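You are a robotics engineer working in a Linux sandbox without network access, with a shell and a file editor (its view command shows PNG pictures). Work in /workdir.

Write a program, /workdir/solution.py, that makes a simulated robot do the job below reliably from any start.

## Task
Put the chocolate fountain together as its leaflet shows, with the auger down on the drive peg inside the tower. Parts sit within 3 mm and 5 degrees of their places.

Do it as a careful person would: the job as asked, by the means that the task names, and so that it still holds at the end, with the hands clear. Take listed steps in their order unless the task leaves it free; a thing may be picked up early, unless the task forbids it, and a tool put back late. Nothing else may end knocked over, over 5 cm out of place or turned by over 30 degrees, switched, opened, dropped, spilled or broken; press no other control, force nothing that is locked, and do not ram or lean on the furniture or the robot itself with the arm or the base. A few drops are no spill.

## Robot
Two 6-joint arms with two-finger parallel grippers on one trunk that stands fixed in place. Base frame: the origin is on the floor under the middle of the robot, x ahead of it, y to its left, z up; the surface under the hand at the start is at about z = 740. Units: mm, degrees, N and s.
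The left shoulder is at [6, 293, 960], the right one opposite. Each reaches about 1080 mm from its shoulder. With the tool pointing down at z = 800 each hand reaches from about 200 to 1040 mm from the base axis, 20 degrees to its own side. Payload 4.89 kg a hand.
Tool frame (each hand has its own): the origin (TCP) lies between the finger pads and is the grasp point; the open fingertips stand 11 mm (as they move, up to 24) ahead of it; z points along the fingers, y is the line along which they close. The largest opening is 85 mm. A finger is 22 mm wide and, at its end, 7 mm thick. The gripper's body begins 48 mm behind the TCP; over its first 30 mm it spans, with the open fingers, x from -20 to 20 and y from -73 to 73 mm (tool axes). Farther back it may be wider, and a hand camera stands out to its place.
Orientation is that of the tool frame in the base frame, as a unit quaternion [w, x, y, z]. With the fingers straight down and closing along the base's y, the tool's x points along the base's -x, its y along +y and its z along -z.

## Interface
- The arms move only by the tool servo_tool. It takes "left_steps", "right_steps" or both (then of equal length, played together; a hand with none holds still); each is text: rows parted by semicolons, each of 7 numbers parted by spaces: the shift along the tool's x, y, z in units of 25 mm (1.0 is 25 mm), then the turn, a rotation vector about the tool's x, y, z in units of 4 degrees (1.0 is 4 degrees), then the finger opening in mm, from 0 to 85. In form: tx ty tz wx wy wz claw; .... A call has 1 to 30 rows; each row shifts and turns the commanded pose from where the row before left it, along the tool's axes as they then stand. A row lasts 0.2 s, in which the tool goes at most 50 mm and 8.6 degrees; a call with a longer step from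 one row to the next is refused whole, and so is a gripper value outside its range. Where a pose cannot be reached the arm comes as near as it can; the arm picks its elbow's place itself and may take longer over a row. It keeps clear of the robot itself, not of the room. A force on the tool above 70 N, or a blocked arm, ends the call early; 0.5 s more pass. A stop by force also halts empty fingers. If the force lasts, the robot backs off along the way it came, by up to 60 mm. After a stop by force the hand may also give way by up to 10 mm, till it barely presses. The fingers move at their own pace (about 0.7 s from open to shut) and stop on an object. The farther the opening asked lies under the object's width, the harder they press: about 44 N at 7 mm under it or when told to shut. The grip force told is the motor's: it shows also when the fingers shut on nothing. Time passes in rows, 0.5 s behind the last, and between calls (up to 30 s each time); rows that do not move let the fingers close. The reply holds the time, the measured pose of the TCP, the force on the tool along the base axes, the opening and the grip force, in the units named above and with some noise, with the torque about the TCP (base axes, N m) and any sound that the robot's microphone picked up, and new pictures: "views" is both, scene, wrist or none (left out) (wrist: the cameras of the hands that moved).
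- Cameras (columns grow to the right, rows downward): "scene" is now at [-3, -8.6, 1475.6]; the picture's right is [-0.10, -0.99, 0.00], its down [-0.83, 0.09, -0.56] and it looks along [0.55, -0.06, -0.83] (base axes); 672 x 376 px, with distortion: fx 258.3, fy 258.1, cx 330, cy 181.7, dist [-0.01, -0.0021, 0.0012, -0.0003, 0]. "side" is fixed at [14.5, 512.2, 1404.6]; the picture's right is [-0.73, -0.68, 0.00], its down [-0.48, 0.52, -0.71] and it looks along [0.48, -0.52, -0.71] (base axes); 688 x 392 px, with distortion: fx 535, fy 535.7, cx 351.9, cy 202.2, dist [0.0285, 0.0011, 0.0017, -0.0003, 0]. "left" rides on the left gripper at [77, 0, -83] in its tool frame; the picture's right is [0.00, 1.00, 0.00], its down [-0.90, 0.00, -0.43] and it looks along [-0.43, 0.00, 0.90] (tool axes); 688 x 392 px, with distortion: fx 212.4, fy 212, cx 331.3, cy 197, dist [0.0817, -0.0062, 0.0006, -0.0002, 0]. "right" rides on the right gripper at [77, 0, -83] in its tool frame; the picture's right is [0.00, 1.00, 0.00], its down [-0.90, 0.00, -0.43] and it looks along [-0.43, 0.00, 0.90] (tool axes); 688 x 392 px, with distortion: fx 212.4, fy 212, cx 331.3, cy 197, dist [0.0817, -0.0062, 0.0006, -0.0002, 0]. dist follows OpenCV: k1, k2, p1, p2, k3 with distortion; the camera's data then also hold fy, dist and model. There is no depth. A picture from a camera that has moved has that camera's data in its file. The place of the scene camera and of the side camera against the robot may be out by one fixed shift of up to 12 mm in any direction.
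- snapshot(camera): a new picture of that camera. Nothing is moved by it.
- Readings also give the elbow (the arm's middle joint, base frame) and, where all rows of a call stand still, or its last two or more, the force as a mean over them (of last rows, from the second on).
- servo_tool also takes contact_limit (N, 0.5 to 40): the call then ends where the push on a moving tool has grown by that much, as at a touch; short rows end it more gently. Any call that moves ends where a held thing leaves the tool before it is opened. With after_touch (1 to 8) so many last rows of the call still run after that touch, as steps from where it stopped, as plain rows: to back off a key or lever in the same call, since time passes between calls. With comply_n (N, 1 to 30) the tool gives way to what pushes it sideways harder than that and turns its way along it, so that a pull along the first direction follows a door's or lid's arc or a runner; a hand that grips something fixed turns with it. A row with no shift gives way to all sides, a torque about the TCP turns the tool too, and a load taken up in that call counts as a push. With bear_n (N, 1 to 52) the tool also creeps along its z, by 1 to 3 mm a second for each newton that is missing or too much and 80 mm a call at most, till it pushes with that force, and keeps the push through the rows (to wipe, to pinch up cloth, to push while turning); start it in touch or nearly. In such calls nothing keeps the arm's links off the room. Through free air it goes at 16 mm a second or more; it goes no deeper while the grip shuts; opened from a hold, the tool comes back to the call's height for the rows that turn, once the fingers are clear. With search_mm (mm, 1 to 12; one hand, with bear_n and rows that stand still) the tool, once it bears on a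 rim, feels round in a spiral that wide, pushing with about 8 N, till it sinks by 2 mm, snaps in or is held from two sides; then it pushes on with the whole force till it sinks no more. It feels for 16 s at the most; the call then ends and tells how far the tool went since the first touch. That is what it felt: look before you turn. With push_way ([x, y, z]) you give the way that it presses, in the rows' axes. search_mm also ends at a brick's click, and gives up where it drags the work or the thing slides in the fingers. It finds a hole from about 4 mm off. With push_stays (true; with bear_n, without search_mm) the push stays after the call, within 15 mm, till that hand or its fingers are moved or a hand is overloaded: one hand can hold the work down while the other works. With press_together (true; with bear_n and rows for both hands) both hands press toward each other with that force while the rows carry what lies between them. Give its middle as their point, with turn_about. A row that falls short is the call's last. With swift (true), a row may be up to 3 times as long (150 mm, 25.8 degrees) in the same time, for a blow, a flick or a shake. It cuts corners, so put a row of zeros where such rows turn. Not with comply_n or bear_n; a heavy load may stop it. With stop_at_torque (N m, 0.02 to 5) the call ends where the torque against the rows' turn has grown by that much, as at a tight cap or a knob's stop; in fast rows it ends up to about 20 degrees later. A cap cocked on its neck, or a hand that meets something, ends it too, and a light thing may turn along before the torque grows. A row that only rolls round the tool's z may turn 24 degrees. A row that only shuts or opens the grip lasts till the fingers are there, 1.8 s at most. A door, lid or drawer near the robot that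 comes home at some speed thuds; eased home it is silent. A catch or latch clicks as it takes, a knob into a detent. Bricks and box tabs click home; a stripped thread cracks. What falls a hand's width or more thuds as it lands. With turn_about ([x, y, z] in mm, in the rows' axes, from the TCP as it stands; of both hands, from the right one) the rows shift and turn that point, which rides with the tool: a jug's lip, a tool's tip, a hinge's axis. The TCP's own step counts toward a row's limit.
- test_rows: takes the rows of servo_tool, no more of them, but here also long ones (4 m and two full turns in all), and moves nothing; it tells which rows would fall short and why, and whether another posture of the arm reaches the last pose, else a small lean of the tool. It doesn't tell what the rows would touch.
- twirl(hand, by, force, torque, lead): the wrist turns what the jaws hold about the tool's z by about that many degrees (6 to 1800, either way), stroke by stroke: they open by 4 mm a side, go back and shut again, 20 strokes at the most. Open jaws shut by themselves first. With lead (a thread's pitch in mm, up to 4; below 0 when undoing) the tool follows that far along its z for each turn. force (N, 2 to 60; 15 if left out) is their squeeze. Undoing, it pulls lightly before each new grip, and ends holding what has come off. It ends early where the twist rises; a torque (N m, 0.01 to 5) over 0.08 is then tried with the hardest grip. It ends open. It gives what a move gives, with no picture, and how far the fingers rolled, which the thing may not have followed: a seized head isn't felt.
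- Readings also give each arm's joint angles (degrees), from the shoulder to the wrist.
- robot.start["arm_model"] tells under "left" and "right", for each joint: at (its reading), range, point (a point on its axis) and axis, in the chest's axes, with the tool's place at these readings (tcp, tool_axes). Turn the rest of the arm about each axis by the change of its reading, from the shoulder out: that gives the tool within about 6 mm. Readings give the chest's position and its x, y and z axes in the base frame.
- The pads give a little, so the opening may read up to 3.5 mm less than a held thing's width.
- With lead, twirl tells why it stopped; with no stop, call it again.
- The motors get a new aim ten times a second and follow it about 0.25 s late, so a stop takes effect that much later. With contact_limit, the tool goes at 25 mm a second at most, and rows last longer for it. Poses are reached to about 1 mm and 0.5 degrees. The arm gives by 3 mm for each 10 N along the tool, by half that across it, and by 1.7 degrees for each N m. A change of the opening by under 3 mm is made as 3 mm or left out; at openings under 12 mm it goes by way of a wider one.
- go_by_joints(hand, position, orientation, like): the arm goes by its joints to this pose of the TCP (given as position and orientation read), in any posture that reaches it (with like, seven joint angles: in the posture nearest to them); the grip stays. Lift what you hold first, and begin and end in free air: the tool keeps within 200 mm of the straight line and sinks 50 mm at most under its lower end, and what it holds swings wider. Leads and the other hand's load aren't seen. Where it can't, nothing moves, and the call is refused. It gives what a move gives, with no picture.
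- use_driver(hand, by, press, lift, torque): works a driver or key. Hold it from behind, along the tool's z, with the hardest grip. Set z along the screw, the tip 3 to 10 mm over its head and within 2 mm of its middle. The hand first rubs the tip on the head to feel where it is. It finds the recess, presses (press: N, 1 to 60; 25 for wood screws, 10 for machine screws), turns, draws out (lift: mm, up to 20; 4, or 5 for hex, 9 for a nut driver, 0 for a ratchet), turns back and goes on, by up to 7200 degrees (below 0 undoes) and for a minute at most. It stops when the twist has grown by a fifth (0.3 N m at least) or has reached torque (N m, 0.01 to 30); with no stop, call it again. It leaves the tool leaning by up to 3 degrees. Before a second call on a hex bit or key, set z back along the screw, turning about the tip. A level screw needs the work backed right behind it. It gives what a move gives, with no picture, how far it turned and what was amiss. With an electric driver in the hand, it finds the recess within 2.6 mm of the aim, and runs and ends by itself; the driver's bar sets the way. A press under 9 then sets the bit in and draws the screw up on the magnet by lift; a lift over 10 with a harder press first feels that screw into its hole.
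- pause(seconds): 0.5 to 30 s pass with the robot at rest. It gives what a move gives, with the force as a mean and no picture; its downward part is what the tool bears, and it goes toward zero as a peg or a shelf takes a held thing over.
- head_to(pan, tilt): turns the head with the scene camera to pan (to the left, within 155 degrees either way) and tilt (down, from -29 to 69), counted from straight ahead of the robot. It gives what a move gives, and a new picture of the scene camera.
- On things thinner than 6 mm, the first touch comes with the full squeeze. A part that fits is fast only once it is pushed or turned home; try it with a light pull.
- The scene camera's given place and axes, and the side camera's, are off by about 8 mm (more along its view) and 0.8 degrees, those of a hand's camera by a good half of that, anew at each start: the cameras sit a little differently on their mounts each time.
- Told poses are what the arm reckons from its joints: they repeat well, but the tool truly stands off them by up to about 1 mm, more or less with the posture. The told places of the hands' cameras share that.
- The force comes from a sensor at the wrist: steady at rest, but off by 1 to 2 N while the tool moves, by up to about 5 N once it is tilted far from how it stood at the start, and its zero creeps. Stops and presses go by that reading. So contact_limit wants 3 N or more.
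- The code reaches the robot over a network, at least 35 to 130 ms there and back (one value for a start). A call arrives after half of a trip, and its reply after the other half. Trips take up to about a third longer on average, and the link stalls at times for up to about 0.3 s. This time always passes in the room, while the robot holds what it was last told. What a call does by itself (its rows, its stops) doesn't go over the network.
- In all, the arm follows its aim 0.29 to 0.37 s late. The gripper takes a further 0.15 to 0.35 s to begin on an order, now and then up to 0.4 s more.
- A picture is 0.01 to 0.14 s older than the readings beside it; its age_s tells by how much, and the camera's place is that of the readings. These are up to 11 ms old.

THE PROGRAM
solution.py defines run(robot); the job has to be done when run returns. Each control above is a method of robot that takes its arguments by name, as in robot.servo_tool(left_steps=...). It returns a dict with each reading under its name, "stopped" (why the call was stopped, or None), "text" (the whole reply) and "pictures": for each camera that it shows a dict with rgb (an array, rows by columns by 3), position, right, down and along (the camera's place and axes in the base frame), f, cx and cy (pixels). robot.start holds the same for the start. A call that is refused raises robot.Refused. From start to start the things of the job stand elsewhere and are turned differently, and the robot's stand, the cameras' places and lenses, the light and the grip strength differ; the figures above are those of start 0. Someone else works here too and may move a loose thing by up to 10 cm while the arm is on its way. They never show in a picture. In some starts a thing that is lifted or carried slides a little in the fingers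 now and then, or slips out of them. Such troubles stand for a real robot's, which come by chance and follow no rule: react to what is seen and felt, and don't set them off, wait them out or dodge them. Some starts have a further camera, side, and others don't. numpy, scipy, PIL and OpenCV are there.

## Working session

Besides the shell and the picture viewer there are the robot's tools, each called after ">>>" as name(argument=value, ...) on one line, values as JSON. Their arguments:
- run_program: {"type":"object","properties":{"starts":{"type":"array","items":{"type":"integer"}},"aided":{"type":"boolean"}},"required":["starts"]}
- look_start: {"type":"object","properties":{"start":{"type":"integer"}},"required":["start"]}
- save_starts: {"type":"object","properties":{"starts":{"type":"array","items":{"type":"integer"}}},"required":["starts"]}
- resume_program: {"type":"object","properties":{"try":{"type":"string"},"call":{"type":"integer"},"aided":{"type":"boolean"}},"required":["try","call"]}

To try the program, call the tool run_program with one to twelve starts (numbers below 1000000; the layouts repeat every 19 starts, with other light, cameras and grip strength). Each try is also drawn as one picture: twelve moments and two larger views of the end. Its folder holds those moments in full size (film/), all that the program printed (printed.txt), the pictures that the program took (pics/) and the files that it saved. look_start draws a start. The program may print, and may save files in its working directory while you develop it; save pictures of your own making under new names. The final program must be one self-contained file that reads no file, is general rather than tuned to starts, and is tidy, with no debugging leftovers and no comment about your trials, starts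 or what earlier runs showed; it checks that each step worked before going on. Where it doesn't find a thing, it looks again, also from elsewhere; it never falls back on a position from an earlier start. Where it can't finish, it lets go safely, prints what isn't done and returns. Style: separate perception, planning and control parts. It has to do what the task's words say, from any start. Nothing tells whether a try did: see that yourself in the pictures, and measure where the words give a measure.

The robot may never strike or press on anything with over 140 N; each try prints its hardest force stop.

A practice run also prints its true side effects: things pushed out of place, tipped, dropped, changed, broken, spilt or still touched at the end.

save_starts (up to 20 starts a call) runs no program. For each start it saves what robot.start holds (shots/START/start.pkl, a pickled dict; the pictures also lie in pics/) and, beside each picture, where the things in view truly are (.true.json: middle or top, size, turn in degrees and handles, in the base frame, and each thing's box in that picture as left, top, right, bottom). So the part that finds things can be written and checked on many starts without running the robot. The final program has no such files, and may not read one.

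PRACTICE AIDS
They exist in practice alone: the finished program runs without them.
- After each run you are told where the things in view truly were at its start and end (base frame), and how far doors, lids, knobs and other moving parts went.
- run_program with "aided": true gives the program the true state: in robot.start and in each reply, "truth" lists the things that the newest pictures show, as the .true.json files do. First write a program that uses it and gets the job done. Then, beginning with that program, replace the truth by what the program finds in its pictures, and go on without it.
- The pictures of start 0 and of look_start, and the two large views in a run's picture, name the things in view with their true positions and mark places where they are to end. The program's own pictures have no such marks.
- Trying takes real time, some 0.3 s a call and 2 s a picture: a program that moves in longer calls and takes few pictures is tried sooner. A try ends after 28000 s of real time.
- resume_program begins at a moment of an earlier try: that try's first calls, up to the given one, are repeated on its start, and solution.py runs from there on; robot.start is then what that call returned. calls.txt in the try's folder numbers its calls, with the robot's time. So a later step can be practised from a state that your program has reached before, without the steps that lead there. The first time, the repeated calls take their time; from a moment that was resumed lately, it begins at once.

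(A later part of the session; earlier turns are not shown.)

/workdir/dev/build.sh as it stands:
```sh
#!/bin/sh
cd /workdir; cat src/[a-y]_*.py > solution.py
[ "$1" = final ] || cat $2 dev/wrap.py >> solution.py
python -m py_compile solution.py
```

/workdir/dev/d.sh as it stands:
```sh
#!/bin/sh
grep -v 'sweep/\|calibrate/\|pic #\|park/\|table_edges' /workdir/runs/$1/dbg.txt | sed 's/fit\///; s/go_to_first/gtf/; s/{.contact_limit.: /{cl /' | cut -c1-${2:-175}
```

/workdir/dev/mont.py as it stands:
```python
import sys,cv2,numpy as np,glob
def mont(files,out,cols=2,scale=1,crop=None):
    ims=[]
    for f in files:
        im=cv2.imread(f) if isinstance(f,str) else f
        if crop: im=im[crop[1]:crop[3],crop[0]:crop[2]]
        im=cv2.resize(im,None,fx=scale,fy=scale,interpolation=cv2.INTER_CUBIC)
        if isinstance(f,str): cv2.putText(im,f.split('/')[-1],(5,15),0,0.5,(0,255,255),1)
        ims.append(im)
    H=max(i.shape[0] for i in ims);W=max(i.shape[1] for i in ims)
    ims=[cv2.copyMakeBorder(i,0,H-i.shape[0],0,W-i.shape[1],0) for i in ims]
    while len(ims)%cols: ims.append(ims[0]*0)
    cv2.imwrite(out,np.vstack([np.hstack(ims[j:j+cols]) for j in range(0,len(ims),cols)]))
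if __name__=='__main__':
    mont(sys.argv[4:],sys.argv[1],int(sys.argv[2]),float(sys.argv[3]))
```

```bash
cd /workdir; cat src/e_job.py
```

```text
# ======================================================================================
# The job
# ======================================================================================

SETBACKS_A_PART = 7
YAWS = np.arange(-165.0, 166.0, 15.0)
SHIFT_YAWS, SHIFT_LIFTS = (0, 30, -30, 60, -60, 90, -90, 120, -120), (5, 50, 110, 160)
LOOK_HEIGHT, CLEAR_HEIGHT, SURVEY_HEIGHT, PARK_HEIGHT = 191.0, 260.0, 320.0, 340.0
SURVEY_PLACES = ((-110, 230), (40, 280), (190, 230), (170, 0), (0, 0))
CALIBRATION_LOOKS = ((290, 0, 25), (225, 70, 25), (225, 0, 0), (225, -70, 25), (235, 0, 42),
                     (215, 0, 25))

# What a hand carries: the part, its placement in the tool's frame and the pose it was taken in.
Load = namedtuple("Load", "hand part placement taken")
# How a lying part is moved: the grip, the poses that carry it, the pose that sets it down and the
# placement that it then has.
Shift = namedtuple("Shift", "hand grip way end goal")


class Job:
    """Keeps what is known of the table and takes the steps of the leaflet one by one."""

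    def __init__(self, robot):
        self.robot = robot
        readings = dict(robot.start)
        self.hands = [Hand(robot, side, readings) for side in ("left", "right")]
        self.calibrated = []    # the hands whose cameras have been calibrated
        self.base = None        # the base's foot
        self.front = self.wall = None
        self.clutter = None     # columns of things that are not parts of the fountain
        self.loose = {}         # the placements of the parts that are still to be fitted
        self.mistakes = []      # (part, place) of things that a close look showed not to be it
        self.fitted = []
        self.load = None

    @property
    def table(self):
        return self.base[2]

    # ---- the room and ways through it

    def room(self, hand, without=None):
        cylinders = [(*self.base[:2], radius, self.table + part.seat + low,
                      self.table + part.seat + high)
                     for part in [BASE] + self.fitted for radius, low, high in part.solids]
        if self.clutter is None:
            cylinders.append((*self.base[:2], 2000, self.table, self.table + 145))
        else:
            cylinders += [(x, y, 6, self.table, top) for x, y, top in self.clutter]
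        for part, (foot, axis) in self.loose.items():
            if part is without:
                continue
            if axis[2] > 0.9:
                cylinders += [(*foot[:2], radius, foot[2] + low, foot[2] + high)
                              for radius, low, high in part.solids]
            else:
                cylinders += [(x, y, radius, self.table, z + radius)
                              for x, y, z, radius in part_spheres(part, Placement(foot, axis))]
        other = next(each for each in self.hands if each is not hand)
        _, y, _, radius = hand.body().T
        return Room(self.table, min(self.wall, (y - radius).min() - 5), cylinders, other.body())

    def planner(self, hand, opening=None, without=None):
        if self.load and self.load.hand is hand:
            return Planner(hand.arm, self.room(hand, self.load.part), hand.opening,
                           part_spheres(self.load.part, self.load.placement))
        return Planner(hand.arm, self.room(hand, without), opening or hand.order)

    def go(self, hand, goal):
        corners = self.planner(hand).route(hand.pose, goal)
        if corners is None:
            raise Setback(f"there is no clear way for the {hand.side} arm")
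        hand.follow(corners, CARRY_SPEED if self.load else FREE_SPEED)

    def go_to_first(self, hand, poses, gap=ROOMY):
        """Go to the first of the poses that has room and a way to it; tells whether one had."""
        planner = self.planner(hand)
        for pose in poses:
            corners = planner.gaps(pose)[0] >= gap and planner.route(hand.pose, pose)
            if corners:
                hand.follow(corners)
                return True
        return False

    def rise(self, hand):
        """Take the hand straight up, to above the whole fountain."""
        hand.follow([at_height(hand.pose, max(hand.pose[2], self.table + CLEAR_HEIGHT))], CARRY_SPEED)

    def park(self, hand):
        side = np.sign(hand.arm.root[1])
        hand.order = WIDEST
        self.go_to_first(hand, [pose_at([x, self.base[1] + side * out, self.table + PARK_HEIGHT])
                                for out in range(440, 190, -30) for x in (520, 620)], gap=35)

    # ---- looking around

    def find_base(self):
        """Find the base roughly, in the first pictures or else by turning the head."""
        pictures = self.robot.start["pictures"]
        views = [hand.view((pictures[hand.side], hand.opening) if hand.side in pictures else None)
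                 for hand in self.hands]
        views += [View(pictures["scene"])] if "scene" in pictures else []
        grid = Grid((600, 0), 600, 3)
        score, foot = find_standing(views, BASE, grid, NOMINAL_TABLE, slack=9)
        for pan in (0, -30, 30):
            if score < 0.3:
                views.append(View(self.robot.head_to(pan=pan, tilt=50)["pictures"]["scene"]))
                score, foot = find_standing(views, BASE, grid, NOMINAL_TABLE, slack=12)
        self.base = foot
        self.front, self.wall = table_edges(views, foot, self.table)

    def sweep(self, hand, shift):
        """Pictures of this arm's half of the table, from over everything on it."""
        side, shots = np.sign(hand.arm.root[1]), []
        for ahead, out in SURVEY_PLACES:
            place = self.base + [ahead + shift, side * (out + shift), SURVEY_HEIGHT]
            inward = unit((np.array([520, side * 120, 0]) - place) * [1, 1, 0])
            if self.go_to_first(hand, [pose_at(place + step * inward) for step in range(0, 200, 20)]):
                shots.append(hand.shoot())
        if not shots:
            raise Setback(f"the {hand.side} arm cannot look over the table")
        return shots

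    def calibrate(self, hand):
        """Learn how this hand's camera sits, and the base's exact place, from views of the base."""
        shots = []
        for distance, yaw, pitch in CALIBRATION_LOOKS:
            if self.go_to_first(hand, [looking_at(self.base + 75 * UP, distance, yaw + extra, pitch)
                                       for extra in (0, 35, -35, 90, -90)]):
                shots.append(hand.shoot())
        if len(shots) < 4:
            raise Setback(f"the {hand.side} arm cannot look at the base")
        views = [hand.view(shot) for shot in shots]
        _, guess = find_standing(views, BASE, Grid(self.base, 250, 2), self.table, slack=3)
        foot, share, mount = calibrate_mount(views, guess)
        if share < 0.85:
            self.base = guess
            raise Setback("the base was not made out")
        hand.mount = mount
        if self.calibrated and apart(foot, self.base) < 4:
            hand.offset = foot - self.base
        else:
            self.base = foot
        self.calibrated.append(hand)
        return shots

    def track_base(self, views, tolerance):
        """Find the base anew by its bowl's rim; tells whether it has been moved."""
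        foot, share = measure_standing(views, BOWL, self.base, (5, 5, 0.1))
        if share < 0.45:
            _, guess = find_standing(views, BOWL, Grid(self.base, 240, 2), self.table)
            foot, share = measure_standing(views, BOWL, guess, (5, 5, 0.1))
            if share < 0.45:
                raise Setback("the base was not made out")
        shifted = apart(foot, self.base) > tolerance
        if shifted:
            self.base[:2] = foot[:2]
        return shifted

    def survey(self, shift):
        """Look the table over with both hands and take stock of what is on it."""
        views = []
        for hand in self.hands:
            shots = self.sweep(hand, shift)
            if not self.calibrated:
                _, self.base = find_standing([hand.view(shot) for shot in shots], BASE,
                                             Grid((600, 0), 600, 3), self.table, slack=4)
            if hand not in self.calibrated:
                shots += self.calibrate(hand)
            self.park(hand)
            views += [hand.view(shot) for shot in shots]
        self.track_base(views[-1:], tolerance=4)
        self.front, self.wall = table_edges(views, self.base, self.table)
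        columns = map_clutter(views, self.base, self.table, self.front, self.wall)
        self.loose = find_parts(views, LEAFLET_ORDER[len(self.fitted):], self.base, self.front,
                                self.wall, self.mistakes)
        self.mistakes = [(part, place) for part, place in self.mistakes if part in self.loose]
        for part, placement in [(BASE, Placement(self.base)), *self.loose.items()]:
            columns = columns[off_axis(columns, part, placement) > part.radius + 20]
        self.clutter = columns

    def look_down(self, hand, place, yaw):
        """A view from straight over the place, with the hand turned about as given."""
        yaws = sorted(YAWS, key=lambda each: abs(each - yaw))
        if not self.go_to_first(hand, [camera_over(place, self.table + LOOK_HEIGHT + rise, each)
                                       for rise in (0, 50, 100) for each in yaws]):
            raise Setback("there is no room to look closely")
        return hand.view()

    # ---- taking a part

    def choose(self, options, what, least=3.0):
        """Of (planner, poses, result) options, the result of the one with the most merit."""
        best, best_merit = None, -np.inf
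        for planner, poses, result in options:
            gap, merit = planner.merit(poses)
            merit -= 0.01 * apart(np.atleast_2d(poses)[0], planner.arm.root)
            if gap >= least and merit > best_merit:
                best, best_merit = result, merit
        if best is None:
            raise Setback(f"there is no room to {what}")
        return best

    def take(self, part):
        """Grip a standing part from above."""
        foot = self.loose[part].foot
        opening = min(WIDEST, part.grip_width + 30)
        grip, hover = part.grip_height * UP, (part.height + 55) * UP
        high, options = self.base + PARK_HEIGHT * UP, []
        for hand in self.hands:
            if hand.arm.solve(pose_at(high, hand.arm.bearing(high))[None])[0][0] > 0:
                planner = self.planner(hand, opening, without=part)
                options += [(planner, between(pose_at(foot + grip, yaw),
                                              pose_at(foot + LOOK_HEIGHT * UP, yaw), 35), (hand, yaw))
                            for yaw in YAWS]
        hand, yaw = self.choose(options, f"take the {part.name}")
        hand.order = opening
        view = self.look_down(hand, foot, yaw)
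        if part is not AUGER:
            _, foot = find_standing([view], part, Grid(foot, part.radius + 25, 1.5), foot[2])
        foot = self.recognise(view, part, foot, doubtful=True)
        self.go(hand, pose_at(foot + LOOK_HEIGHT * UP, yaw))
        self.approach(hand, pose_at(foot + hover, yaw), part)
        foot = self.recognise(hand.view(), part, foot)
        self.approach(hand, pose_at(foot + grip, yaw), part)
        self.clasp(hand, part, part.grip_width, Placement(foot))

    def recognise(self, view, part, guess, doubtful=False):
        """The exact foot of a part that stands near the guess."""
        foot, share = measure_standing([view], part, guess)
        if share < 0.65 or (apart(foot, guess) > 4 and not doubtful):
            if doubtful:
                self.mistakes.append((part, guess))
            raise Setback(f"the {part.name} is not where it was seen")
        if abs(foot[2] - self.table) < 5:
            foot[2] = self.table
        self.loose[part] = Placement(foot)
        return foot

    @staticmethod
    def approach(hand, goal, part):
        if hand.feel(goal):
            raise Setback(f"the fingers met something beside the {part.name}")
        hand.settle(goal)

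    def clasp(self, hand, part, width, placement):
        hand.grip(0)
        if abs(hand.opening - width) > 4.5:
            raise Setback(f"the {part.name} is not well in the fingers")
        foot, axis = in_hand(hand.pose, placement)
        self.load = Load(hand, part, Placement(foot * [1, 0, 1], axis), hand.pose)

    def let_go(self, play=22):
        hand, self.load = self.load.hand, None
        hand.grip(hand.opening + play)

    # ---- standing a lying part up

    def look_at_lying(self, part):
        """Measure a lying part from above, and from beyond the bowl's rim if it is near that."""
        foot, axis = self.loose[part]
        middle = foot + axis * part.height / 2
        outward = unit((middle - self.base) * [1, 1, 0])
        hand = min(self.hands, key=lambda hand: apart(hand.arm.root, middle))
        view = self.look_down(hand, self.base + max(apart(middle, self.base), 150) * outward,
                              hand.arm.bearing(middle))
        for other, placement in [(BASE, Placement(self.base)), *self.loose.items()]:
            if placement.axis[2] > 0.9:
                view.hide(other, placement.foot)
        grid = Grid(middle, 110, 1)
        bearings = np.degrees(np.arctan2(axis[1], axis[0])) + np.arange(-12, 13, 1.5)
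        score, placement = find_lying([view], part, grid, self.table,
                                      np.append(bearings, bearings + 180), grid.distance(middle) < 20)[0]
        if score < 0.65:
            self.mistakes.append((part, middle))
            raise Setback(f"the {part.name} is not where it was seen")
        self.loose[part] = placement
        self.park(hand)
        return view

    def usable(self, part, grips):
        """Those of the grips that have room, as (hand, grip), the best first."""
        found = []
        for grip, hand in product(grips, self.hands):
            gap, merit = self.planner(hand, grip.width + SIDE_PLAY, part).merit(way_in(grip.pose))
            if gap >= 3:
                found.append((merit - grip.cost, (hand, grip)))
        return [option for _, option in sorted(found, key=lambda item: -item[0])]

    def plan_shift(self, part, grips, upright):
        """How to tip a lying part up with one of the grips, or to lay it where that can be done."""
        foot, axis = placement = self.loose[part]
        for hand, grip in self.usable(part, grips)[:6]:
            room, held = self.room(hand, without=part), in_hand(grip.pose, placement)
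            planner = Planner(hand.arm, room, grip.width + SIDE_PLAY, part_spheres(part, held))
            spots = room.free_spots(foot + axis * part.height / 2, self.front)
            for spot, yaw in product(spots, SHIFT_YAWS):
                rotation = turn(UP, yaw) @ (turn(np.cross(axis, UP), 90) if upright else
                                            turn(axis, -grip.roll))
                goal = Placement(spot) if upright else Placement(
                    spot + (part.radius - 1) * UP - rotation @ axis * part.height / 2, rotation @ axis)
                end = swing(grip.pose, held, goal.foot, rotation)[-1]
                if planner.gaps(way_in(end)).min() < 10 or not (
                        upright or self.usable(part, side_grips(part, goal, part.holds[:1]))):
                    continue
                for lift in SHIFT_LIFTS:
                    height = lift + part.radius / 2
                    start = backed(grip.pose, height / -axes_of(grip.pose)[2, 2]) if grip.roll else \
                        moved(grip.pose, height * UP)
                    way = swing(start, held, goal.foot + height * UP, rotation)
                    if planner.leads_clear(np.vstack([between(grip.pose, start), way,
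                                                      between(way[-1], end)])):
                        return Shift(hand, grip, way, end, goal)
        return None

    def shift(self, part, plan):
        hand, grip = plan.hand, plan.grip
        hand.order = grip.width + SIDE_PLAY
        self.go(hand, way_in(grip.pose)[0])
        self.approach(hand, grip.pose, part)
        self.clasp(hand, part, grip.width, self.loose[part])
        hand.follow(plan.way[:1], CARRY_SPEED)
        hand.play(np.vstack([hand.pose, plan.way[1:]]))
        hand.settle(plan.way[-1])
        if not hand.feel(moved(plan.end, -12 * UP), force=3, step=3):
            raise Setback(f"the {part.name} did not come down on the table")
        self.let_go(SIDE_PLAY)
        self.loose[part] = plan.goal
        hand.follow([backed(hand.pose, 60)], CARRY_SPEED / 2)
        self.rise(hand)
        self.park(hand)

    def stand_up(self, part):
        """Tip a lying part onto its foot, first laying it somewhere roomier if need be."""
        for _ in range(3):
            view, placement = self.look_at_lying(part), self.loose[part]
            plan = self.plan_shift(part, side_grips(part, placement, part.holds[:1]), upright=True)
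            if plan:
                return self.shift(part, plan)
            grips = list(side_grips(part, placement, part.holds))
            if part is AUGER:
                grips += flight_grips(placement, flight_crest(view, placement))
            plan = self.plan_shift(part, grips, upright=False)
            if not plan:
                break
            self.shift(part, plan)
        raise Setback(f"there is no room to stand the {part.name} up")

    # ---- fitting it

    def bring_over(self):
        """Carry the part to just over the fountain. Returns the pose in which it is seated."""
        hand, part, (held, _), _ = self.load

        def holding(height, yaw):
            return pose_at(self.base + height * UP - axes_of(pose_at(self.base, yaw)) @ held, yaw)

        hover = max(each.seat + each.height for each in [BASE] + self.fitted) + 32
        planner = self.planner(hand)
        swings = (0, 35, 70) if part is AUGER else (0,)
        yaw = self.choose([(planner, [holding(height, yaw + extra) for extra in swings
                                      for height in (part.seat + 15, hover)], yaw)
                           for yaw in YAWS], "reach the fountain", least=0.0)
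        for _ in range(4):
            self.go(hand, holding(hover, yaw))
            view = hand.view()
            view.hide(part, self.base + hover * UP)
            if not self.track_base([view], tolerance=2):
                hand.settle(holding(hover, yaw))
                return holding(part.seat, yaw)
        raise Setback("the base does not stay in one place")

    def lower(self, seat):
        """Lower the held part onto its seat, feeling its way where it catches."""
        hand, part = self.load.hand, self.load.part
        floor = self.table + TOWER.seat + TOWER.height - 44 if TOWER in self.fitted else -np.inf
        bottom = max(seat[2] - 3, floor)
        hand.feel(at_height(seat, bottom))
        for _ in range(2):
            if hand.pose[2] < bottom + 5.5:
                break
            if part is AUGER and hand.twist(66):
                break
            if hand.pose[2] >= bottom + 5.5:
                hand.stand_still(3, bear_n=8, search_mm=4)
                hand.feel(at_height(hand.pose, bottom))
        if hand.pose[2] > seat[2] + 30:
            raise Setback(f"the {part.name} does not go on")

    def feel_top(self, hand, part, force):
        """How far the part's top stands over its place on the fountain, by touch."""
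        on_top = pose_at(self.base + (part.seat + part.height + finger_reach(part.top_opening)) * UP,
                         hand.pose[3])
        hand.follow([at_height(hand.pose, max(hand.pose[2], on_top[2] + 35))], CARRY_SPEED)
        hand.grip(part.top_opening)
        hand.settle(at_height(on_top, hand.pose[2]))
        if not (hand.feel(moved(on_top, 16 * UP), force)
                or hand.feel(moved(on_top, -7 * UP), force, step=2)):
            raise Setback(f"the {part.name} is not on the fountain")
        excess = hand.pose[2] - on_top[2]
        hand.follow([moved(on_top, (excess + 15) * UP)], CARRY_SPEED)
        return excess

    def fit(self, part):
        if part not in self.loose:
            raise Setback(f"the {part.name} was not found")
        if self.loose[part].axis[2] < 0.9:
            self.stand_up(part)
        self.take(part)
        hand = self.load.hand
        self.lower(self.bring_over())
        self.let_go()
        excess = self.feel_top(hand, part, 4)
        if abs(excess) > 2.5:
            raise Setback(f"the {part.name} is not on its seat")
        del self.loose[part]
        self.fitted.append(part)
        self.rise(hand)
        self.park(hand)

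    # ---- the whole

    def withdraw(self):
        """Put down what is still held, open the hands and take them up and aside."""
        for hand in self.hands:
            hand.grip(hand.opening + 22 if hand.opening > 5 else hand.order)
            self.load = None
            self.rise(hand)
            self.park(hand)

    def run(self):
        self.find_base()
        setbacks = Counter()
        while len(self.fitted) < len(LEAFLET_ORDER) and setbacks[len(self.fitted)] < SETBACKS_A_PART:
            try:
                self.withdraw() if setbacks else [self.park(hand) for hand in self.hands[::-1]]
                self.survey(shift=(0, -40, 40)[setbacks[len(self.fitted)] % 3])
                for part in LEAFLET_ORDER[len(self.fitted):]:
                    self.fit(part)
            except Setback as setback:
                print(f"Looking again: {setback}")
                setbacks[len(self.fitted)] += 1


def run(robot):
    Job(robot).run()
```

```bash
cd /workdir; dev/build.sh; ls runs | tail; cat dev/load.py
```

```text
009_start0
009_start1
010_start0
010_start1
010_start13
010_start15
010_start5
011_start13
011_start15
011_start5
import glob,pickle,sys,time,os
sys.path.insert(0,'/workdir/dev')
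exec(''.join(open(f).read() for f in sorted(glob.glob('/workdir/src/[a-y]_*.py'))))
from mont import mont
np.set_printoptions(suppress=True,linewidth=200,precision=2)
NAMES={'base':'chocolate fountain base','auger':'white auger','tower':'fountain tower','large tier':'large fountain tier','small tier':'small fountain tier','crown':'fountain crown'}
def mkview(l,mount=np.zeros(6),offset=np.zeros(3)):
    c=l['cam']
    if c in('left','right'): return View(l['pic'],min(85,l['state'][c+'_grip_width']),mount,offset)
    return View(l['pic'])
def truth(l):
    return {k:t for t in l['state'].get('truth',[]) for k,n in NAMES.items() if n==t['name']}
def loadlog(d): return pickle.load(open(d+'/log.pkl','rb'))
PARTS={p.name:p for p in LEAFLET_ORDER}
def mkjob(run,start,k=0):
    st=pickle.load(open(sorted(glob.glob('/workdir/runs/%s/state*'%run),key=lambda f:int(f.split('state')[-1][:-4]))[k],'rb'))
    class R: pass
    r=R(); r.start=pickle.load(open('/workdir/shots/%d/start.pkl'%(start%19),'rb')); r.start.update(st['readings'])
    j=Job(r); j.base=st['base']; j.front=st['front']; j.wall=st['wall']; j.clutter=st['clutter']
    j.loose={PARTS[n]:Placement(*q) for n,q in st['loose'].items()}; j.fitted=[PARTS[n] for n in st['fitted']]
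    for h,(m,o) in zip(j.hands,st['mounts']): h.mount=m; h.offset=o
    return j
```

>>> run_program(starts=[5,15])

```text
start 5: the program ran to its end; ended at 427 s after 217 calls; force stops 0; side effects: none; picture: runs/012_start5/film.png
truly, at the start (base frame, mm): chocolate fountain base middle [583.0, -30.0, 787.0], turned -88.0 degrees; white auger middle [669.0, 207.0, 754.0], turned 51.0 degrees; fountain tower middle [691.0, -195.0, 808.0], turned -126.0 degrees; large fountain tier middle [550.0, 249.0, 761.0], turned -99.0 degrees; small fountain tier middle [512.0, -267.0, 758.0], turned -64.0 degrees; fountain crown middle [696.0, -343.0, 754.0], turned 128.0 degrees; drying peg middle [655.0, 120.0, 754.0], turned -90.0 degrees; brass thumb nut middle [535.0, 370.0, 756.0], turned 90.0 degrees; piston rod middle [625.0, 430.0, 838.0], turned -90.0 degrees; coil spring middle [625.0, 370.0, 765.0], turned -90.0 degrees; fountain leaflet middle [883.0, 67.0, 873.0], turned -81.0 degrees; white parts board middle [580.0, 400.0, 765.0], turned -90.0 degrees; brass thumb nut middle [535.0, 430.0, 756.0], turned 90.0 degrees
truly, at the end (base frame, mm): chocolate fountain base middle [583.0, -30.0, 787.0], turned -88.0 degrees; white auger middle [583.0, -30.0, 875.0], turned -27.0 degrees; fountain tower middle [583.0, -31.0, 876.0], turned -111.0 degrees; large fountain tier middle [583.0, -31.0, 861.0], turned -100.0 degrees; small fountain tier middle [583.0, -32.0, 904.0], turned -33.0 degrees; fountain crown middle [583.0, -32.0, 946.0], turned 159.0 degrees; piston rod middle [625.0, 430.0, 838.0], turned -90.0 degrees; brass thumb nut middle [535.0, 430.0, 756.0], turned 90.0 degrees; brass thumb nut middle [535.0,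 370.0, 756.0], turned 90.0 degrees; coil spring middle [625.0, 370.0, 765.0], turned -90.0 degrees; white parts board middle [580.0, 400.0, 765.0], turned -90.0 degrees; glaze depositor middle [555.0, 610.0, 842.0], turned -90.0 degrees

start 15: the program ran to its end; ended at 609 s after 317 calls; force stops 0; side effects: none; picture: runs/012_start15/film.png
truly, at the start (base frame, mm): chocolate fountain base middle [586.0, -61.0, 787.0], turned -176.0 degrees; white auger middle [614.0, 36.0, 754.0], turned -118.0 degrees; fountain tower middle [606.0, -215.0, 808.0], turned -68.0 degrees; large fountain tier middle [371.0, 100.0, 761.0], turned 151.0 degrees; small fountain tier middle [451.0, -259.0, 758.0], turned 79.0 degrees; fountain crown middle [581.0, -347.0, 754.0], turned -3.0 degrees; drying peg middle [522.0, 127.0, 754.0], turned -76.0 degrees; fountain leaflet middle [838.0, -22.0, 873.0], turned -84.0 degrees; piston rod middle [525.0, 430.0, 838.0], turned -90.0 degrees; coil spring middle [525.0, 370.0, 765.0], turned -90.0 degrees; brass thumb nut middle [435.0, 370.0, 756.0], turned 90.0 degrees
truly, at the end (base frame, mm): chocolate fountain base middle [586.0, -61.0, 787.0], turned -176.0 degrees; white auger middle [586.0, -61.0, 875.0], turned -174.0 degrees; fountain tower middle [586.0, -62.0, 876.0], turned -17.0 degrees; large fountain tier middle [587.0, -61.0, 861.0], turned 138.0 degrees; small fountain tier middle [587.0, -62.0, 904.0], turned 94.0 degrees; fountain crown middle [586.0, -62.0, 946.0], turned 12.0 degrees; piston rod middle [525.0, 430.0, 838.0], turned -90.0 degrees; coil spring middle [525.0, 370.0, 765.0], turned -90.0 degrees; brass thumb nut middle [435.0, 370.0, 756.0], turned 90.0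 degrees; white parts board middle [480.0, 400.0, 765.0], turned -90.0 degrees; brass thumb nut middle [435.0, 430.0, 756.0], turned 90.0 degrees; glaze depositor middle [455.0, 610.0, 842.0], turned -90.0 degrees; drying peg middle [522.0, 127.0, 754.0], turned -76.0 degrees; depositor leaflet middle [814.0, 610.0, 873.0], turned -90.0 degrees
Looking again: the right arm fell short
Looking again: the right arm fell short
Looking again: the right arm fell short
Looking again: the right arm fell short
Looking again: the right arm fell short
Looking again: the large tier is not where it was seen
```

```bash
cd /workdir; dev/d.sh 012_start15 200 | grep -v measure_st | head -150
```

```text
    find_standing (base) -> (0.51,[594. -60. 740.])
    find_standing (base) -> (0.65,[582. -63. 740.])
    find_standing (base) -> (0.57,[586. -61. 740.])
    calibrate_mount ([586. -61. 740.]) -> ([585.81 -60.71 739.43],0.98,[-3.24 -3.85 11.45 -0.55  0.57  0.09])
    find_standing (base) -> (0.72,[589.81 -64.71 739.43])
    calibrate_mount ([589.81 -64.71 739.43]) -> ([586.83 -62.15 740.02],0.99,[ 1.5   0.09 -3.13  0.27  0.24  0.28])
    find_standing (large tier) -> (0.88,[371.81  99.29 739.43])
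    find_standing (small tier) -> (0.88,[ 451.81 -258.71  739.43])
    find_standing (tower) -> (0.66,[ 605.81 -212.71  739.43])
    find_standing (crown) -> (0.79,[ 581.81 -346.71  739.43])
    find_standing (auger) -> (0.34,[413.81 357.29 739.43])
    find_lying (auger,arr) -> ((0.83,([557.78  70.79 753.93],[ 0.87 -0.5   0.  ])),(0.52,([ 945.81 -425.71  753.93],[0. 1. 0.])),(0.51,([413.81 456.29 753.93],[-0. -1.  0.])))
STATE [585.81 -60.71 739.43] 290.80645751953125 -625.7125244140625 {'large tier': (array([371.81,  99.29, 739.43]), array([0., 0., 1.])), 'small tier': (array([ 451.81, -258.71,  739.43]), array([0., 
71 t 113.3 look_at_lying/look_down/gtf/follow l  [629.2, 6.7, 929.2] w 85.2 F [0.0, 0.9, 0.0]    
    find_lying (auger,arr) -> ((0.91,([554.93  68.26 753.93],[ 0.88 -0.48  0.  ])),(-0.00,([456.02 -27.88 753.93],[ 0.74 -0.67  0.  ])),(-0.00,([516.02 -27.88 753.93],[ 0.74 -0.67  0.  ])))
RESULT plan_shift (auger,.) None
RESULT plan_shift (auger,(([676.91   2.03 766.73 -28.5   21.47  39.55],14,0,0),([676.91   2.03 766.73 151.5   21.47  39.55],14,0,0),([674.29   3.45 767.96 -28.5   16.7   30.76],14,0,1),([674.29   3.45
75 t 127.6 stand_up/shift/go/follow r  [614.0, 70.4, 839.6] w 40.0 F [-0.2, -0.1, 0.2]    
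76 t 130.8 stand_up/shift/approach/feel r {cl 5.0} [604.6, 52.5, 785.2] w 40.5 F [0.1, 0.5, 3.9] [0.02, 0.23, -0.01]   
77 t 132.2 stand_up/shift/approach/settle r  [604.4, 52.6, 784.3] w 40.8 F [-0.9, 0.7, 7.6]    
78 t 133.5 stand_up/shift/approach/settle r  [604.3, 52.7, 784.1] w 40.8 F [-1.1, 1.1, 9.1]    
79 t 135.3 shift/clasp/grip r  [604.3, 52.4, 784.6] w 26.9 F [-0.9, 1.0, 10.4]    
80 t 137.1 stand_up/shift/follow r  [614.2, 69.8, 836.2] w 26.9 F [0.1, 0.4, -0.6]    
81 t 141.3 stand_up/shift r  [634.7, 272.7, 844.5] w 26.9 F [-0.6, -0.6, -0.4]    
82 t 142.7 stand_up/shift/settle r  [634.5, 271.6, 842.1] w 26.9 F [-1.0, 0.2, -0.1]    
83 t 147.5 stand_up/shift/feel r {cl 3} [634.3, 272.7, 788.0] w 26.9 F [-0.8, 0.6, 0.6] [-0.13, -0.13, 0.03]  stopped in row 21 (right hand): the force on the tool change 
84 t 149.3 shift/let_go/grip r  [634.3, 272.8, 788.0] w 41.7 F [-0.9, 0.5, 0.1]    
85 t 151.8 stand_up/shift/follow r  [634.2, 272.6, 848.4] w 41.7 F [-1.1, 0.0, 0.1]    
86 t 153.7 stand_up/shift/rise/follow r  [633.2, 270.8, 944.6] w 41.7 F [0.1, 0.2, -0.6]    
PRINT Looking again: the right arm fell short
87 t 155.1 withdraw/grip l  [520.4, 378.2, 1080.2] w 85.2 F [0.0, -0.3, 0.1]    
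89 t 158.5 withdraw/grip r  [633.1, 270.7, 944.8] w 63.6 F [0.1, 0.2, -0.5]    
90 t 159.7 withdraw/rise/follow r  [632.5, 268.6, 953.5] w 63.6 F [-0.2, 0.0, -0.6]    
PRINT Looking again: the right arm fell short
91 t 161.1 withdraw/grip l  [520.7, 379.0, 1079.4] w 85.2 F [0.0, -0.2, 0.1]    
93 t 164.3 withdraw/grip r  [632.5, 268.7, 953.4] w 85.2 F [-0.4, 0.2, -0.8]    
94 t 165.4 withdraw/rise/follow r  [631.2, 268.3, 961.9] w 85.2 F [-0.3, 0.3, -0.4]    
PRINT Looking again: the right arm fell short
95 t 166.8 withdraw/grip l  [519.6, 379.3, 1079.4] w 85.2 F [-0.2, -0.2, 0.2]    
97 t 169.6 withdraw/grip r  [631.2, 268.4, 962.0] w 85.2 F [-0.1, 0.8, -0.3]    
98 t 170.8 withdraw/rise/follow r  [629.9, 267.0, 974.6] w 85.2 F [0.4, 0.4, 0.5]    
PRINT Looking again: the right arm fell short
99 t 172.2 withdraw/grip l  [519.6, 379.3, 1079.4] w 85.2 F [-0.3, -0.2, -0.2]    
101 t 174.9 withdraw/grip r  [630.0, 267.0, 974.4] w 85.2 F [0.2, 0.5, 0.1]    
102 t 176.3 withdraw/rise/follow r  [628.7, 265.4, 986.2] w 85.2 F [0.3, 0.5, 0.2]    
PRINT Looking again: the right arm fell short
103 t 177.7 withdraw/grip l  [519.5, 379.3, 1079.4] w 85.2 F [-0.9, -0.6, -0.2]    
105 t 180.5 withdraw/grip r  [628.7, 265.4, 986.2] w 85.2 F [0.2, 0.4, 0.4]    
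106 t 181.9 withdraw/rise/follow r  [627.3, 263.5, 995.8] w 85.2 F [-0.7, 0.8, -0.1]    
    find_standing (large tier) -> (0.76,[373.81 101.29 739.43])
    find_standing (small tier) -> (0.86,[ 451.81 -258.71  739.43])
    find_standing (tower) -> (0.69,[ 605.81 -216.71  739.43])
    find_standing (crown) -> (0.83,[ 581.81 -346.71  739.43])
    find_standing (auger) -> (0.39,[727.81 459.29 739.43])
    find_lying (auger,arr) -> ((0.83,([641.81 324.29 753.93],[-0. -1.  0.])),(0.49,([415.81 456.29 753.93],[-0. -1.  0.])),(0.47,([406.81 345.29 753.93],[1. 0. 0.])))
STATE [585.81 -60.71 739.43] 335.80645751953125 -625.7125244140625 {'large tier': (array([373.81, 101.29, 739.43]), array([0., 0., 1.])), 'small tier': (array([ 451.81, -258.71,  739.43]), array([0., 
141 t 239.3 look_at_lying/look_down/gtf/follow l  [718.0, 256.2, 929.6] w 85.2 F [0.5, 0.3, -0.5]    
    find_lying (auger,arr) -> ((0.93,([639.05 325.26 753.93],[ 0.03 -1.    0.  ])),(-0.00,([545.74 212.82 753.93],[-0.21 -0.98  0.  ])),(-0.00,([593.56 214.26 753.93],[-0.03 -1.    0.  ])))
RESULT plan_shift (auger,.) (.,([642.61 189.49 767.96 -88.5   34.99   0.92],14,0,1),arr,[ 652.77  185.62  875.26 -148.5   -28.74   46.9 ],([640.81 178.29 739.43],[0. 0. 1.]))
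145 t 250.7 stand_up/shift/go/follow l  [644.4, 156.2, 815.8] w 27.5 F [-0.1, 0.0, -0.3]    
146 t 253.9 stand_up/shift/approach/feel l {cl 5.0} [642.8, 190.3, 767.2] w 27.5 F [-0.5, 0.2, -1.0] [0.08, -0.1, 0.01]   
147 t 255.9 shift/clasp/grip l  [642.8, 190.2, 767.5] w 13.9 F [-0.8, -0.1, -0.6]    
148 t 257.3 stand_up/shift/follow l  [642.7, 189.2, 780.4] w 13.9 F [0.2, 0.3, -1.1]    
149 t 263.4 stand_up/shift l  [652.6, 185.6, 887.8] w 13.9 F [-1.6, 1.5, -1.8]    
150 t 265.1 stand_up/shift/settle l  [652.6, 185.4, 888.3] w 13.9 F [-1.6, 1.7, -1.5]    
151 t 267.1 stand_up/shift/feel l {cl 3} [652.5, 185.4, 874.3] w 13.9 F [-1.5, 1.2, 0.7] [-0.18, -0.05, 0.18]  stopped in row 7 (left hand): the force on the tool changed  
152 t 269.1 shift/let_go/grip l  [652.5, 185.5, 874.2] w 28.4 F [-1.9, 1.5, -0.8]    
153 t 271.5 stand_up/shift/follow l  [694.9, 210.9, 908.4] w 28.4 F [-1.5, 1.3, -1.0]    
154 t 273.7 stand_up/shift/rise/follow l  [695.0, 211.0, 999.5] w 28.4 F [-1.7, 0.8, -0.9]    
156 t 282.3 take/look_down/gtf/follow l  [716.8, 177.5, 930.2] w 44.4 F [-0.2, 0.3, 0.0]    
159 t 285.4 take/go/follow l  [642.7, 180.6, 929.8] w 44.4 F [0.2, 0.0, 0.4]    
160 t 286.3 take/approach/feel l {cl 5.0} [643.0, 180.3, 927.6] w 44.4 F [-0.8, 0.0, 0.4] [0.0, -0.09, 0.01]   
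163 t 290.8 take/approach/feel l {cl 5.0} [642.6, 180.4, 876.3] w 44.4 F [0.2, -0.1, -0.7] [0.02, 0.03, 0.01]   
164 t 292.8 take/clasp/grip l  [642.6, 180.4, 876.4] w 13.9 F [0.3, 0.0, -0.4]    
165 t 299.4 bring_over/go/follow l  [586.4, -60.6, 1001.8] w 13.9 F [-0.3, -0.2, -0.1]    
168 t 303.7 lower/feel l {cl 5.0} [586.4, -61.2, 957.2] w 13.9 F [-0.7, -0.5, 1.3] [-0.12, -0.1, -0.01]  stopped in row 12 (left hand): the force on the tool changed 
169 t 309.2 lower/twist l {'bear_n': 5, 'stop_at_torque': 0.1} [586.3, -60.7, 944.5] w 13.9 F [0.7, -0.2, -0.1] [-0.01, 0.06, -0.02]  stopped in row 25 (left hand): the torque grew by the amount ['sto
170 t 310.9 let_go/grip l  [586.3, -60.7, 944.5] w 36.4 F [0.4, -0.1, -0.6]    
171 t 312.7 w/feel_top/follow l  [586.4, -60.8, 1000.5] w 36.4 F [-0.1, 0.3, -0.7]    
172 t 314.7 w/feel_top/grip l  [586.4, -60.8, 1000.5] w 0.0 F [-0.4, 0.4, -0.4]    
173 t 316.3 w/feel_top/feel l {cl 4} [585.8, -60.7, 981.0] w 0.0 F [-0.8, 0.0, 0.2] [-0.02, -0.12, 0.0]   
174 t 319.1 w/feel_top/feel l {cl 4} [586.0, -60.7, 965.9] w 0.0 F [-0.2, -0.6, 0.6] [0.09, -0.03, 0.01]  stopped in row 11 (left hand): the force on the tool changed 
175 t 320.5 w/feel_top/follow l  [586.1, -60.5, 981.0] w 0.0 F [-0.3, -0.2, -0.4]    
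RESULT feel_top (.,auger,4) 0.55
176 t 321.9 rise/follow l  [586.0, -60.6, 999.1] w 0.0 F [0.3, -0.3, -0.3]    
178 t 328.5 take/look_down/gtf/follow r  [673.7, -256.8, 931.6] w 67.2 F [0.4, 0.6, -0.3]    
    find_standing (tower) -> (0.84,[ 605.81 -215.21  739.43])
181 t 331.4 take/go/follow r  [607.4, -216.9, 930.3] w 67.2 F [0.3, 0.4, -0.2]    
182 t 332.4 take/approach/feel r {cl 5.0} [606.9, -217.1, 931.4] w 67.2 F [-0.1, -0.2, -0.5] [0.04, 0.0, 0.0]   
185 t 337.3 take/approach/feel r {cl 5.0} [606.5, -214.8, 864.1] w 67.2 F [-0.8, 0.2, 0.3] [-0.03, -0.09, 0.03]   
186 t 338.7 take/approach/settle r  [606.3, -216.6, 864.2] w 67.2 F [-1.0, 0.5, 0.3]    
187 t 340.7 take/clasp/grip r  [606.4, -216.4, 864.3] w 37.6 F [-1.1, 0.3, -0.3]    
188 t 347.2 bring_over/go/follow r  [587.9, -61.7, 1098.7] w 37.6 F [-0.1, 0.2, -1.1]    
191 t 349.9 bring_over/settle r  [586.9, -62.3, 1098.4] w 37.6 F [-0.3, 0.5, -1.7]    
192 t 356.7 lower/feel r {cl 5.0} [586.7, -62.6, 948.5] w 37.6 F [0.1, 1.4, -1.5] [0.0, -0.11, 0.03]   
193 t 357.9 lower/feel r {cl 5.0} [586.8, -62.0, 943.1] w 37.6 F [-0.2, 1.6, -2.2] [-0.01, -0.09, 0.01]  stopped in row 3 (right hand): the force on the tool changed 
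194 t 376.3 lower r {'bear_n': 8, 'search_mm': 4} [586.9, -62.4, 931.8] w 37.2 F [-1.6, 3.1, 8.9] [-0.06, 0.01, -0.11]   ['the right tool went since the first touch: [-0.3, -0.3, -0.7]']
195 t 377.3 lower/feel r {cl 5.0} [586.8, -62.1, 931.7] w 37.2 F [-2.0, 3.9, 13.0] [0.02, -0.06, 0.04]   
196 t 380.4 let_go/grip r  [586.9, -62.1, 931.7] w 59.7 F [-0.2, 0.6, 0.4]    
197 t 382.3 w/feel_top/follow r  [586.9, -63.4, 996.1] w 59.7 F [-0.6, 0.8, -0.1]    
198 t 384.3 w/feel_top/grip r  [586.9, -63.3, 996.4] w 23.6 F [-0.5, 0.4, -0.2]    
199 t 385.7 w/feel_top/settle r  [587.2, -62.3, 996.4] w 24.0 F [-0.8, 0.6, -0.2]    
200 t 387.1 w/feel_top/feel r {cl 4} [587.0, -62.2, 983.3] w 23.6 F [-1.0, 0.8, 0.2] [-0.1, -0.13, 0.03]   
201 t 389.9 w/feel_top/feel r {cl 4} [587.1, -62.2, 968.4] w 24.0 F [-0.8, 0.3, 0.5] [-0.04, -0.12, 0.04]  stopped in row 11 (right hand): the force on the tool change 
202 t 391.3 w/feel_top/follow r  [586.1, -62.0, 983.3] w 24.0 F [-0.4, 0.6, -0.6]    
RESULT feel_top (.,tower,4) 0.68
203 t 392.7 rise/follow r  [586.3, -62.1, 999.8] w 24.0 F [-0.7, 1.0, 0.0]    
205 t 399.2 take/look_down/gtf/follow l  [440.7, 62.7, 930.4] w 84.8 F [-1.1, 0.6, 0.3]    
    find_standing (large tier) -> (0.84,[372.31  99.79 739.43])
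208 t 402.1 take/go/follow l  [371.8, 100.3, 930.2] w 84.8 F [0.3, 0.2, -0.1]    
209 t 406.7 take/approach/feel l {cl 5.0} [371.7, 100.1, 837.5] w 84.8 F [-0.2, 0.6, 0.2] [-0.1, -0.03, 0.01]   
210 t 408.1 take/approach/settle l  [371.9, 100.0, 836.1] w 84.8 F [-0.3, -0.1, 0.2]    
PRINT Looking again: the large tier is not where it was seen
213 t 410.8 withdraw/grip l  [371.9, 100.0, 836.1] w 84.8 F [-0.7, 0.0, 0.4]    
214 t 413.7 withdraw/rise/follow l  [371.0, 99.9, 999.6] w 84.8 F [-0.8, 0.5, -0.2]    
216 t 418.1 withdraw/grip r  [520.5, -471.3, 1081.5] w 85.2 F [-0.8, 0.8, -0.3]    
    find_standing (large tier) -> (0.88,[407.81 143.29 739.43])
    find_standing (small tier) -> (0.91,[ 451.81 -258.71  739.43])
    find_standing (crown) -> (0.86,[ 581.81 -344.71  739.43])
STATE [585.81 -60.71 739.43] 290.80645751953125 -625.7125244140625 {'large tier': (array([407.81, 143.29, 739.43]), array([0., 0., 1.])), 'small tier': (array([ 451.81, -258.71,  739.43]), array([0., 
250 t 467.2 take/look_down/gtf/follow l  [481.3, 122.8, 930.4] w 84.8 F [-0.1, 0.1, -0.3]    
    find_standing (large tier) -> (0.84,[407.81 144.79 739.43])
253 t 470.2 take/go/follow l  [407.2, 144.7, 930.3] w 84.8 F [-0.1, -0.5, -0.3]    
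254 t 474.8 take/approach/feel l {cl 5.0} [407.2, 144.3, 837.5] w 84.8 F [-0.4, 0.1, 0.1] [-0.02, -0.07, 0.0]   
255 t 476.1 take/approach/settle l  [406.3, 145.5, 836.3] w 84.8 F [-0.3, 0.4, 0.6]    
258 t 480.2 take/approach/feel l {cl 5.0} [405.0, 144.7, 788.2] w 84.8 F [0.0, -0.2, -0.3] [0.0, -0.01, -0.01]   
259 t 482.2 take/clasp/grip l  [405.0, 144.7, 788.5] w 51.7 F [0.0, -0.3, 1.2]    
260 t 489.1 bring_over/go/follow l  [585.2, -60.2, 1023.9] w 51.7 F [0.3, 0.3, -0.9]    
261 t 490.1 bring_over/go/follow l  [585.5, -60.0, 1024.7] w 51.7 F [0.2, 0.4, -0.9]    
264 t 497.4 lower/feel l {cl 5.0} [585.9, -60.7, 900.4] w 51.7 F [0.2, -0.4, -0.9] [0.01, 0.05, -0.01]   
265 t 499.2 let_go/grip l  [585.9, -60.7, 900.4] w 74.0 F [0.1, -0.1, 0.0]    
266 t 500.8 w/feel_top/follow l  [585.2, -60.6, 937.2] w 74.0 F [0.1, -0.1, -0.6]    
267 t 502.7 w/feel_top/grip l  [585.2, -60.6, 937.2] w 46.8 F [0.2, -0.1, -0.8]    
268 t 504.3 w/feel_top/feel l {cl 4} [586.1, -60.9, 919.0] w 46.8 F [0.3, 0.5, 0.1] [-0.09, 0.05, 0.0]   
269 t 507.2 w/feel_top/feel l {cl 4} [585.8, -60.9, 903.5] w 46.8 F [0.0, -0.4, 0.8] [-0.02, 0.01, -0.01]  stopped in row 11 (left hand): the force on the tool changed 
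270 t 508.6 w/feel_top/follow l  [585.9, -60.5, 917.8] w 46.8 F [-0.4, 0.4, 0.1]    
RESULT feel_top (.,large tier,4) 0.84
271 t 510.6 rise/follow l  [586.0, -60.4, 1000.1] w 46.8 F [-0.1, 0.4, -0.4]    
273 t 516.9 take/look_down/gtf/follow r  [529.1, -260.2, 930.6] w 76.3 F [-0.8, 0.6, 0.6]    
    find_standing (small tier) -> (0.85,[ 451.81 -258.71  739.43])
276 t 519.8 take/go/follow r  [453.4, -260.3, 930.7] w 76.3 F [-0.7, 1.7, 0.3]    
277 t 524.6 take/approach/feel r {cl 5.0} [453.6, -260.3, 830.4] w 76.3 F [-0.8, 0.9, 0.0] [-0.13, -0.1, 0.03]   
280 t 528.7 take/approach/feel r {cl 5.0} [451.5, -260.2, 783.5] w 76.3 F [-0.8, 1.0, 0.3] [-0.15, -0.08, 0.04]   
281 t 531.4 take/clasp/grip r  [451.3, -260.2, 784.0] w 45.6 F [-1.0, 1.0, 0.1]    
282 t 537.5 bring_over/go/follow r  [586.9, -62.4, 1020.0] w 45.6 F [-0.7, 1.1, -0.1]    
285 t 543.6 lower/feel r {cl 5.0} [587.2, -62.0, 930.0] w 45.6 F [0.1, 0.9, 0.6] [-0.07, 0.03, 0.02]  stopped in row 19 (right hand): the force on the tool change 
286 t 545.6 let_go/grip r  [588.3, -61.9, 930.1] w 67.7 F [0.0, 1.6, 0.2]    
287 t 547.4 w/feel_top/follow r  [587.3, -62.5, 979.0] w 67.7 F [-1.3, 1.0, 0.3]    
288 t 549.4 w/feel_top/grip r  [587.3, -62.5, 979.1] w 39.6 F [-0.9, 0.7, 0.1]    
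289 t 551.0 w/feel_top/feel r {cl 4} [587.6, -62.5, 961.0] w 39.6 F [-0.1, 1.4, 0.7] [-0.21, 0.01, 0.02]   
```

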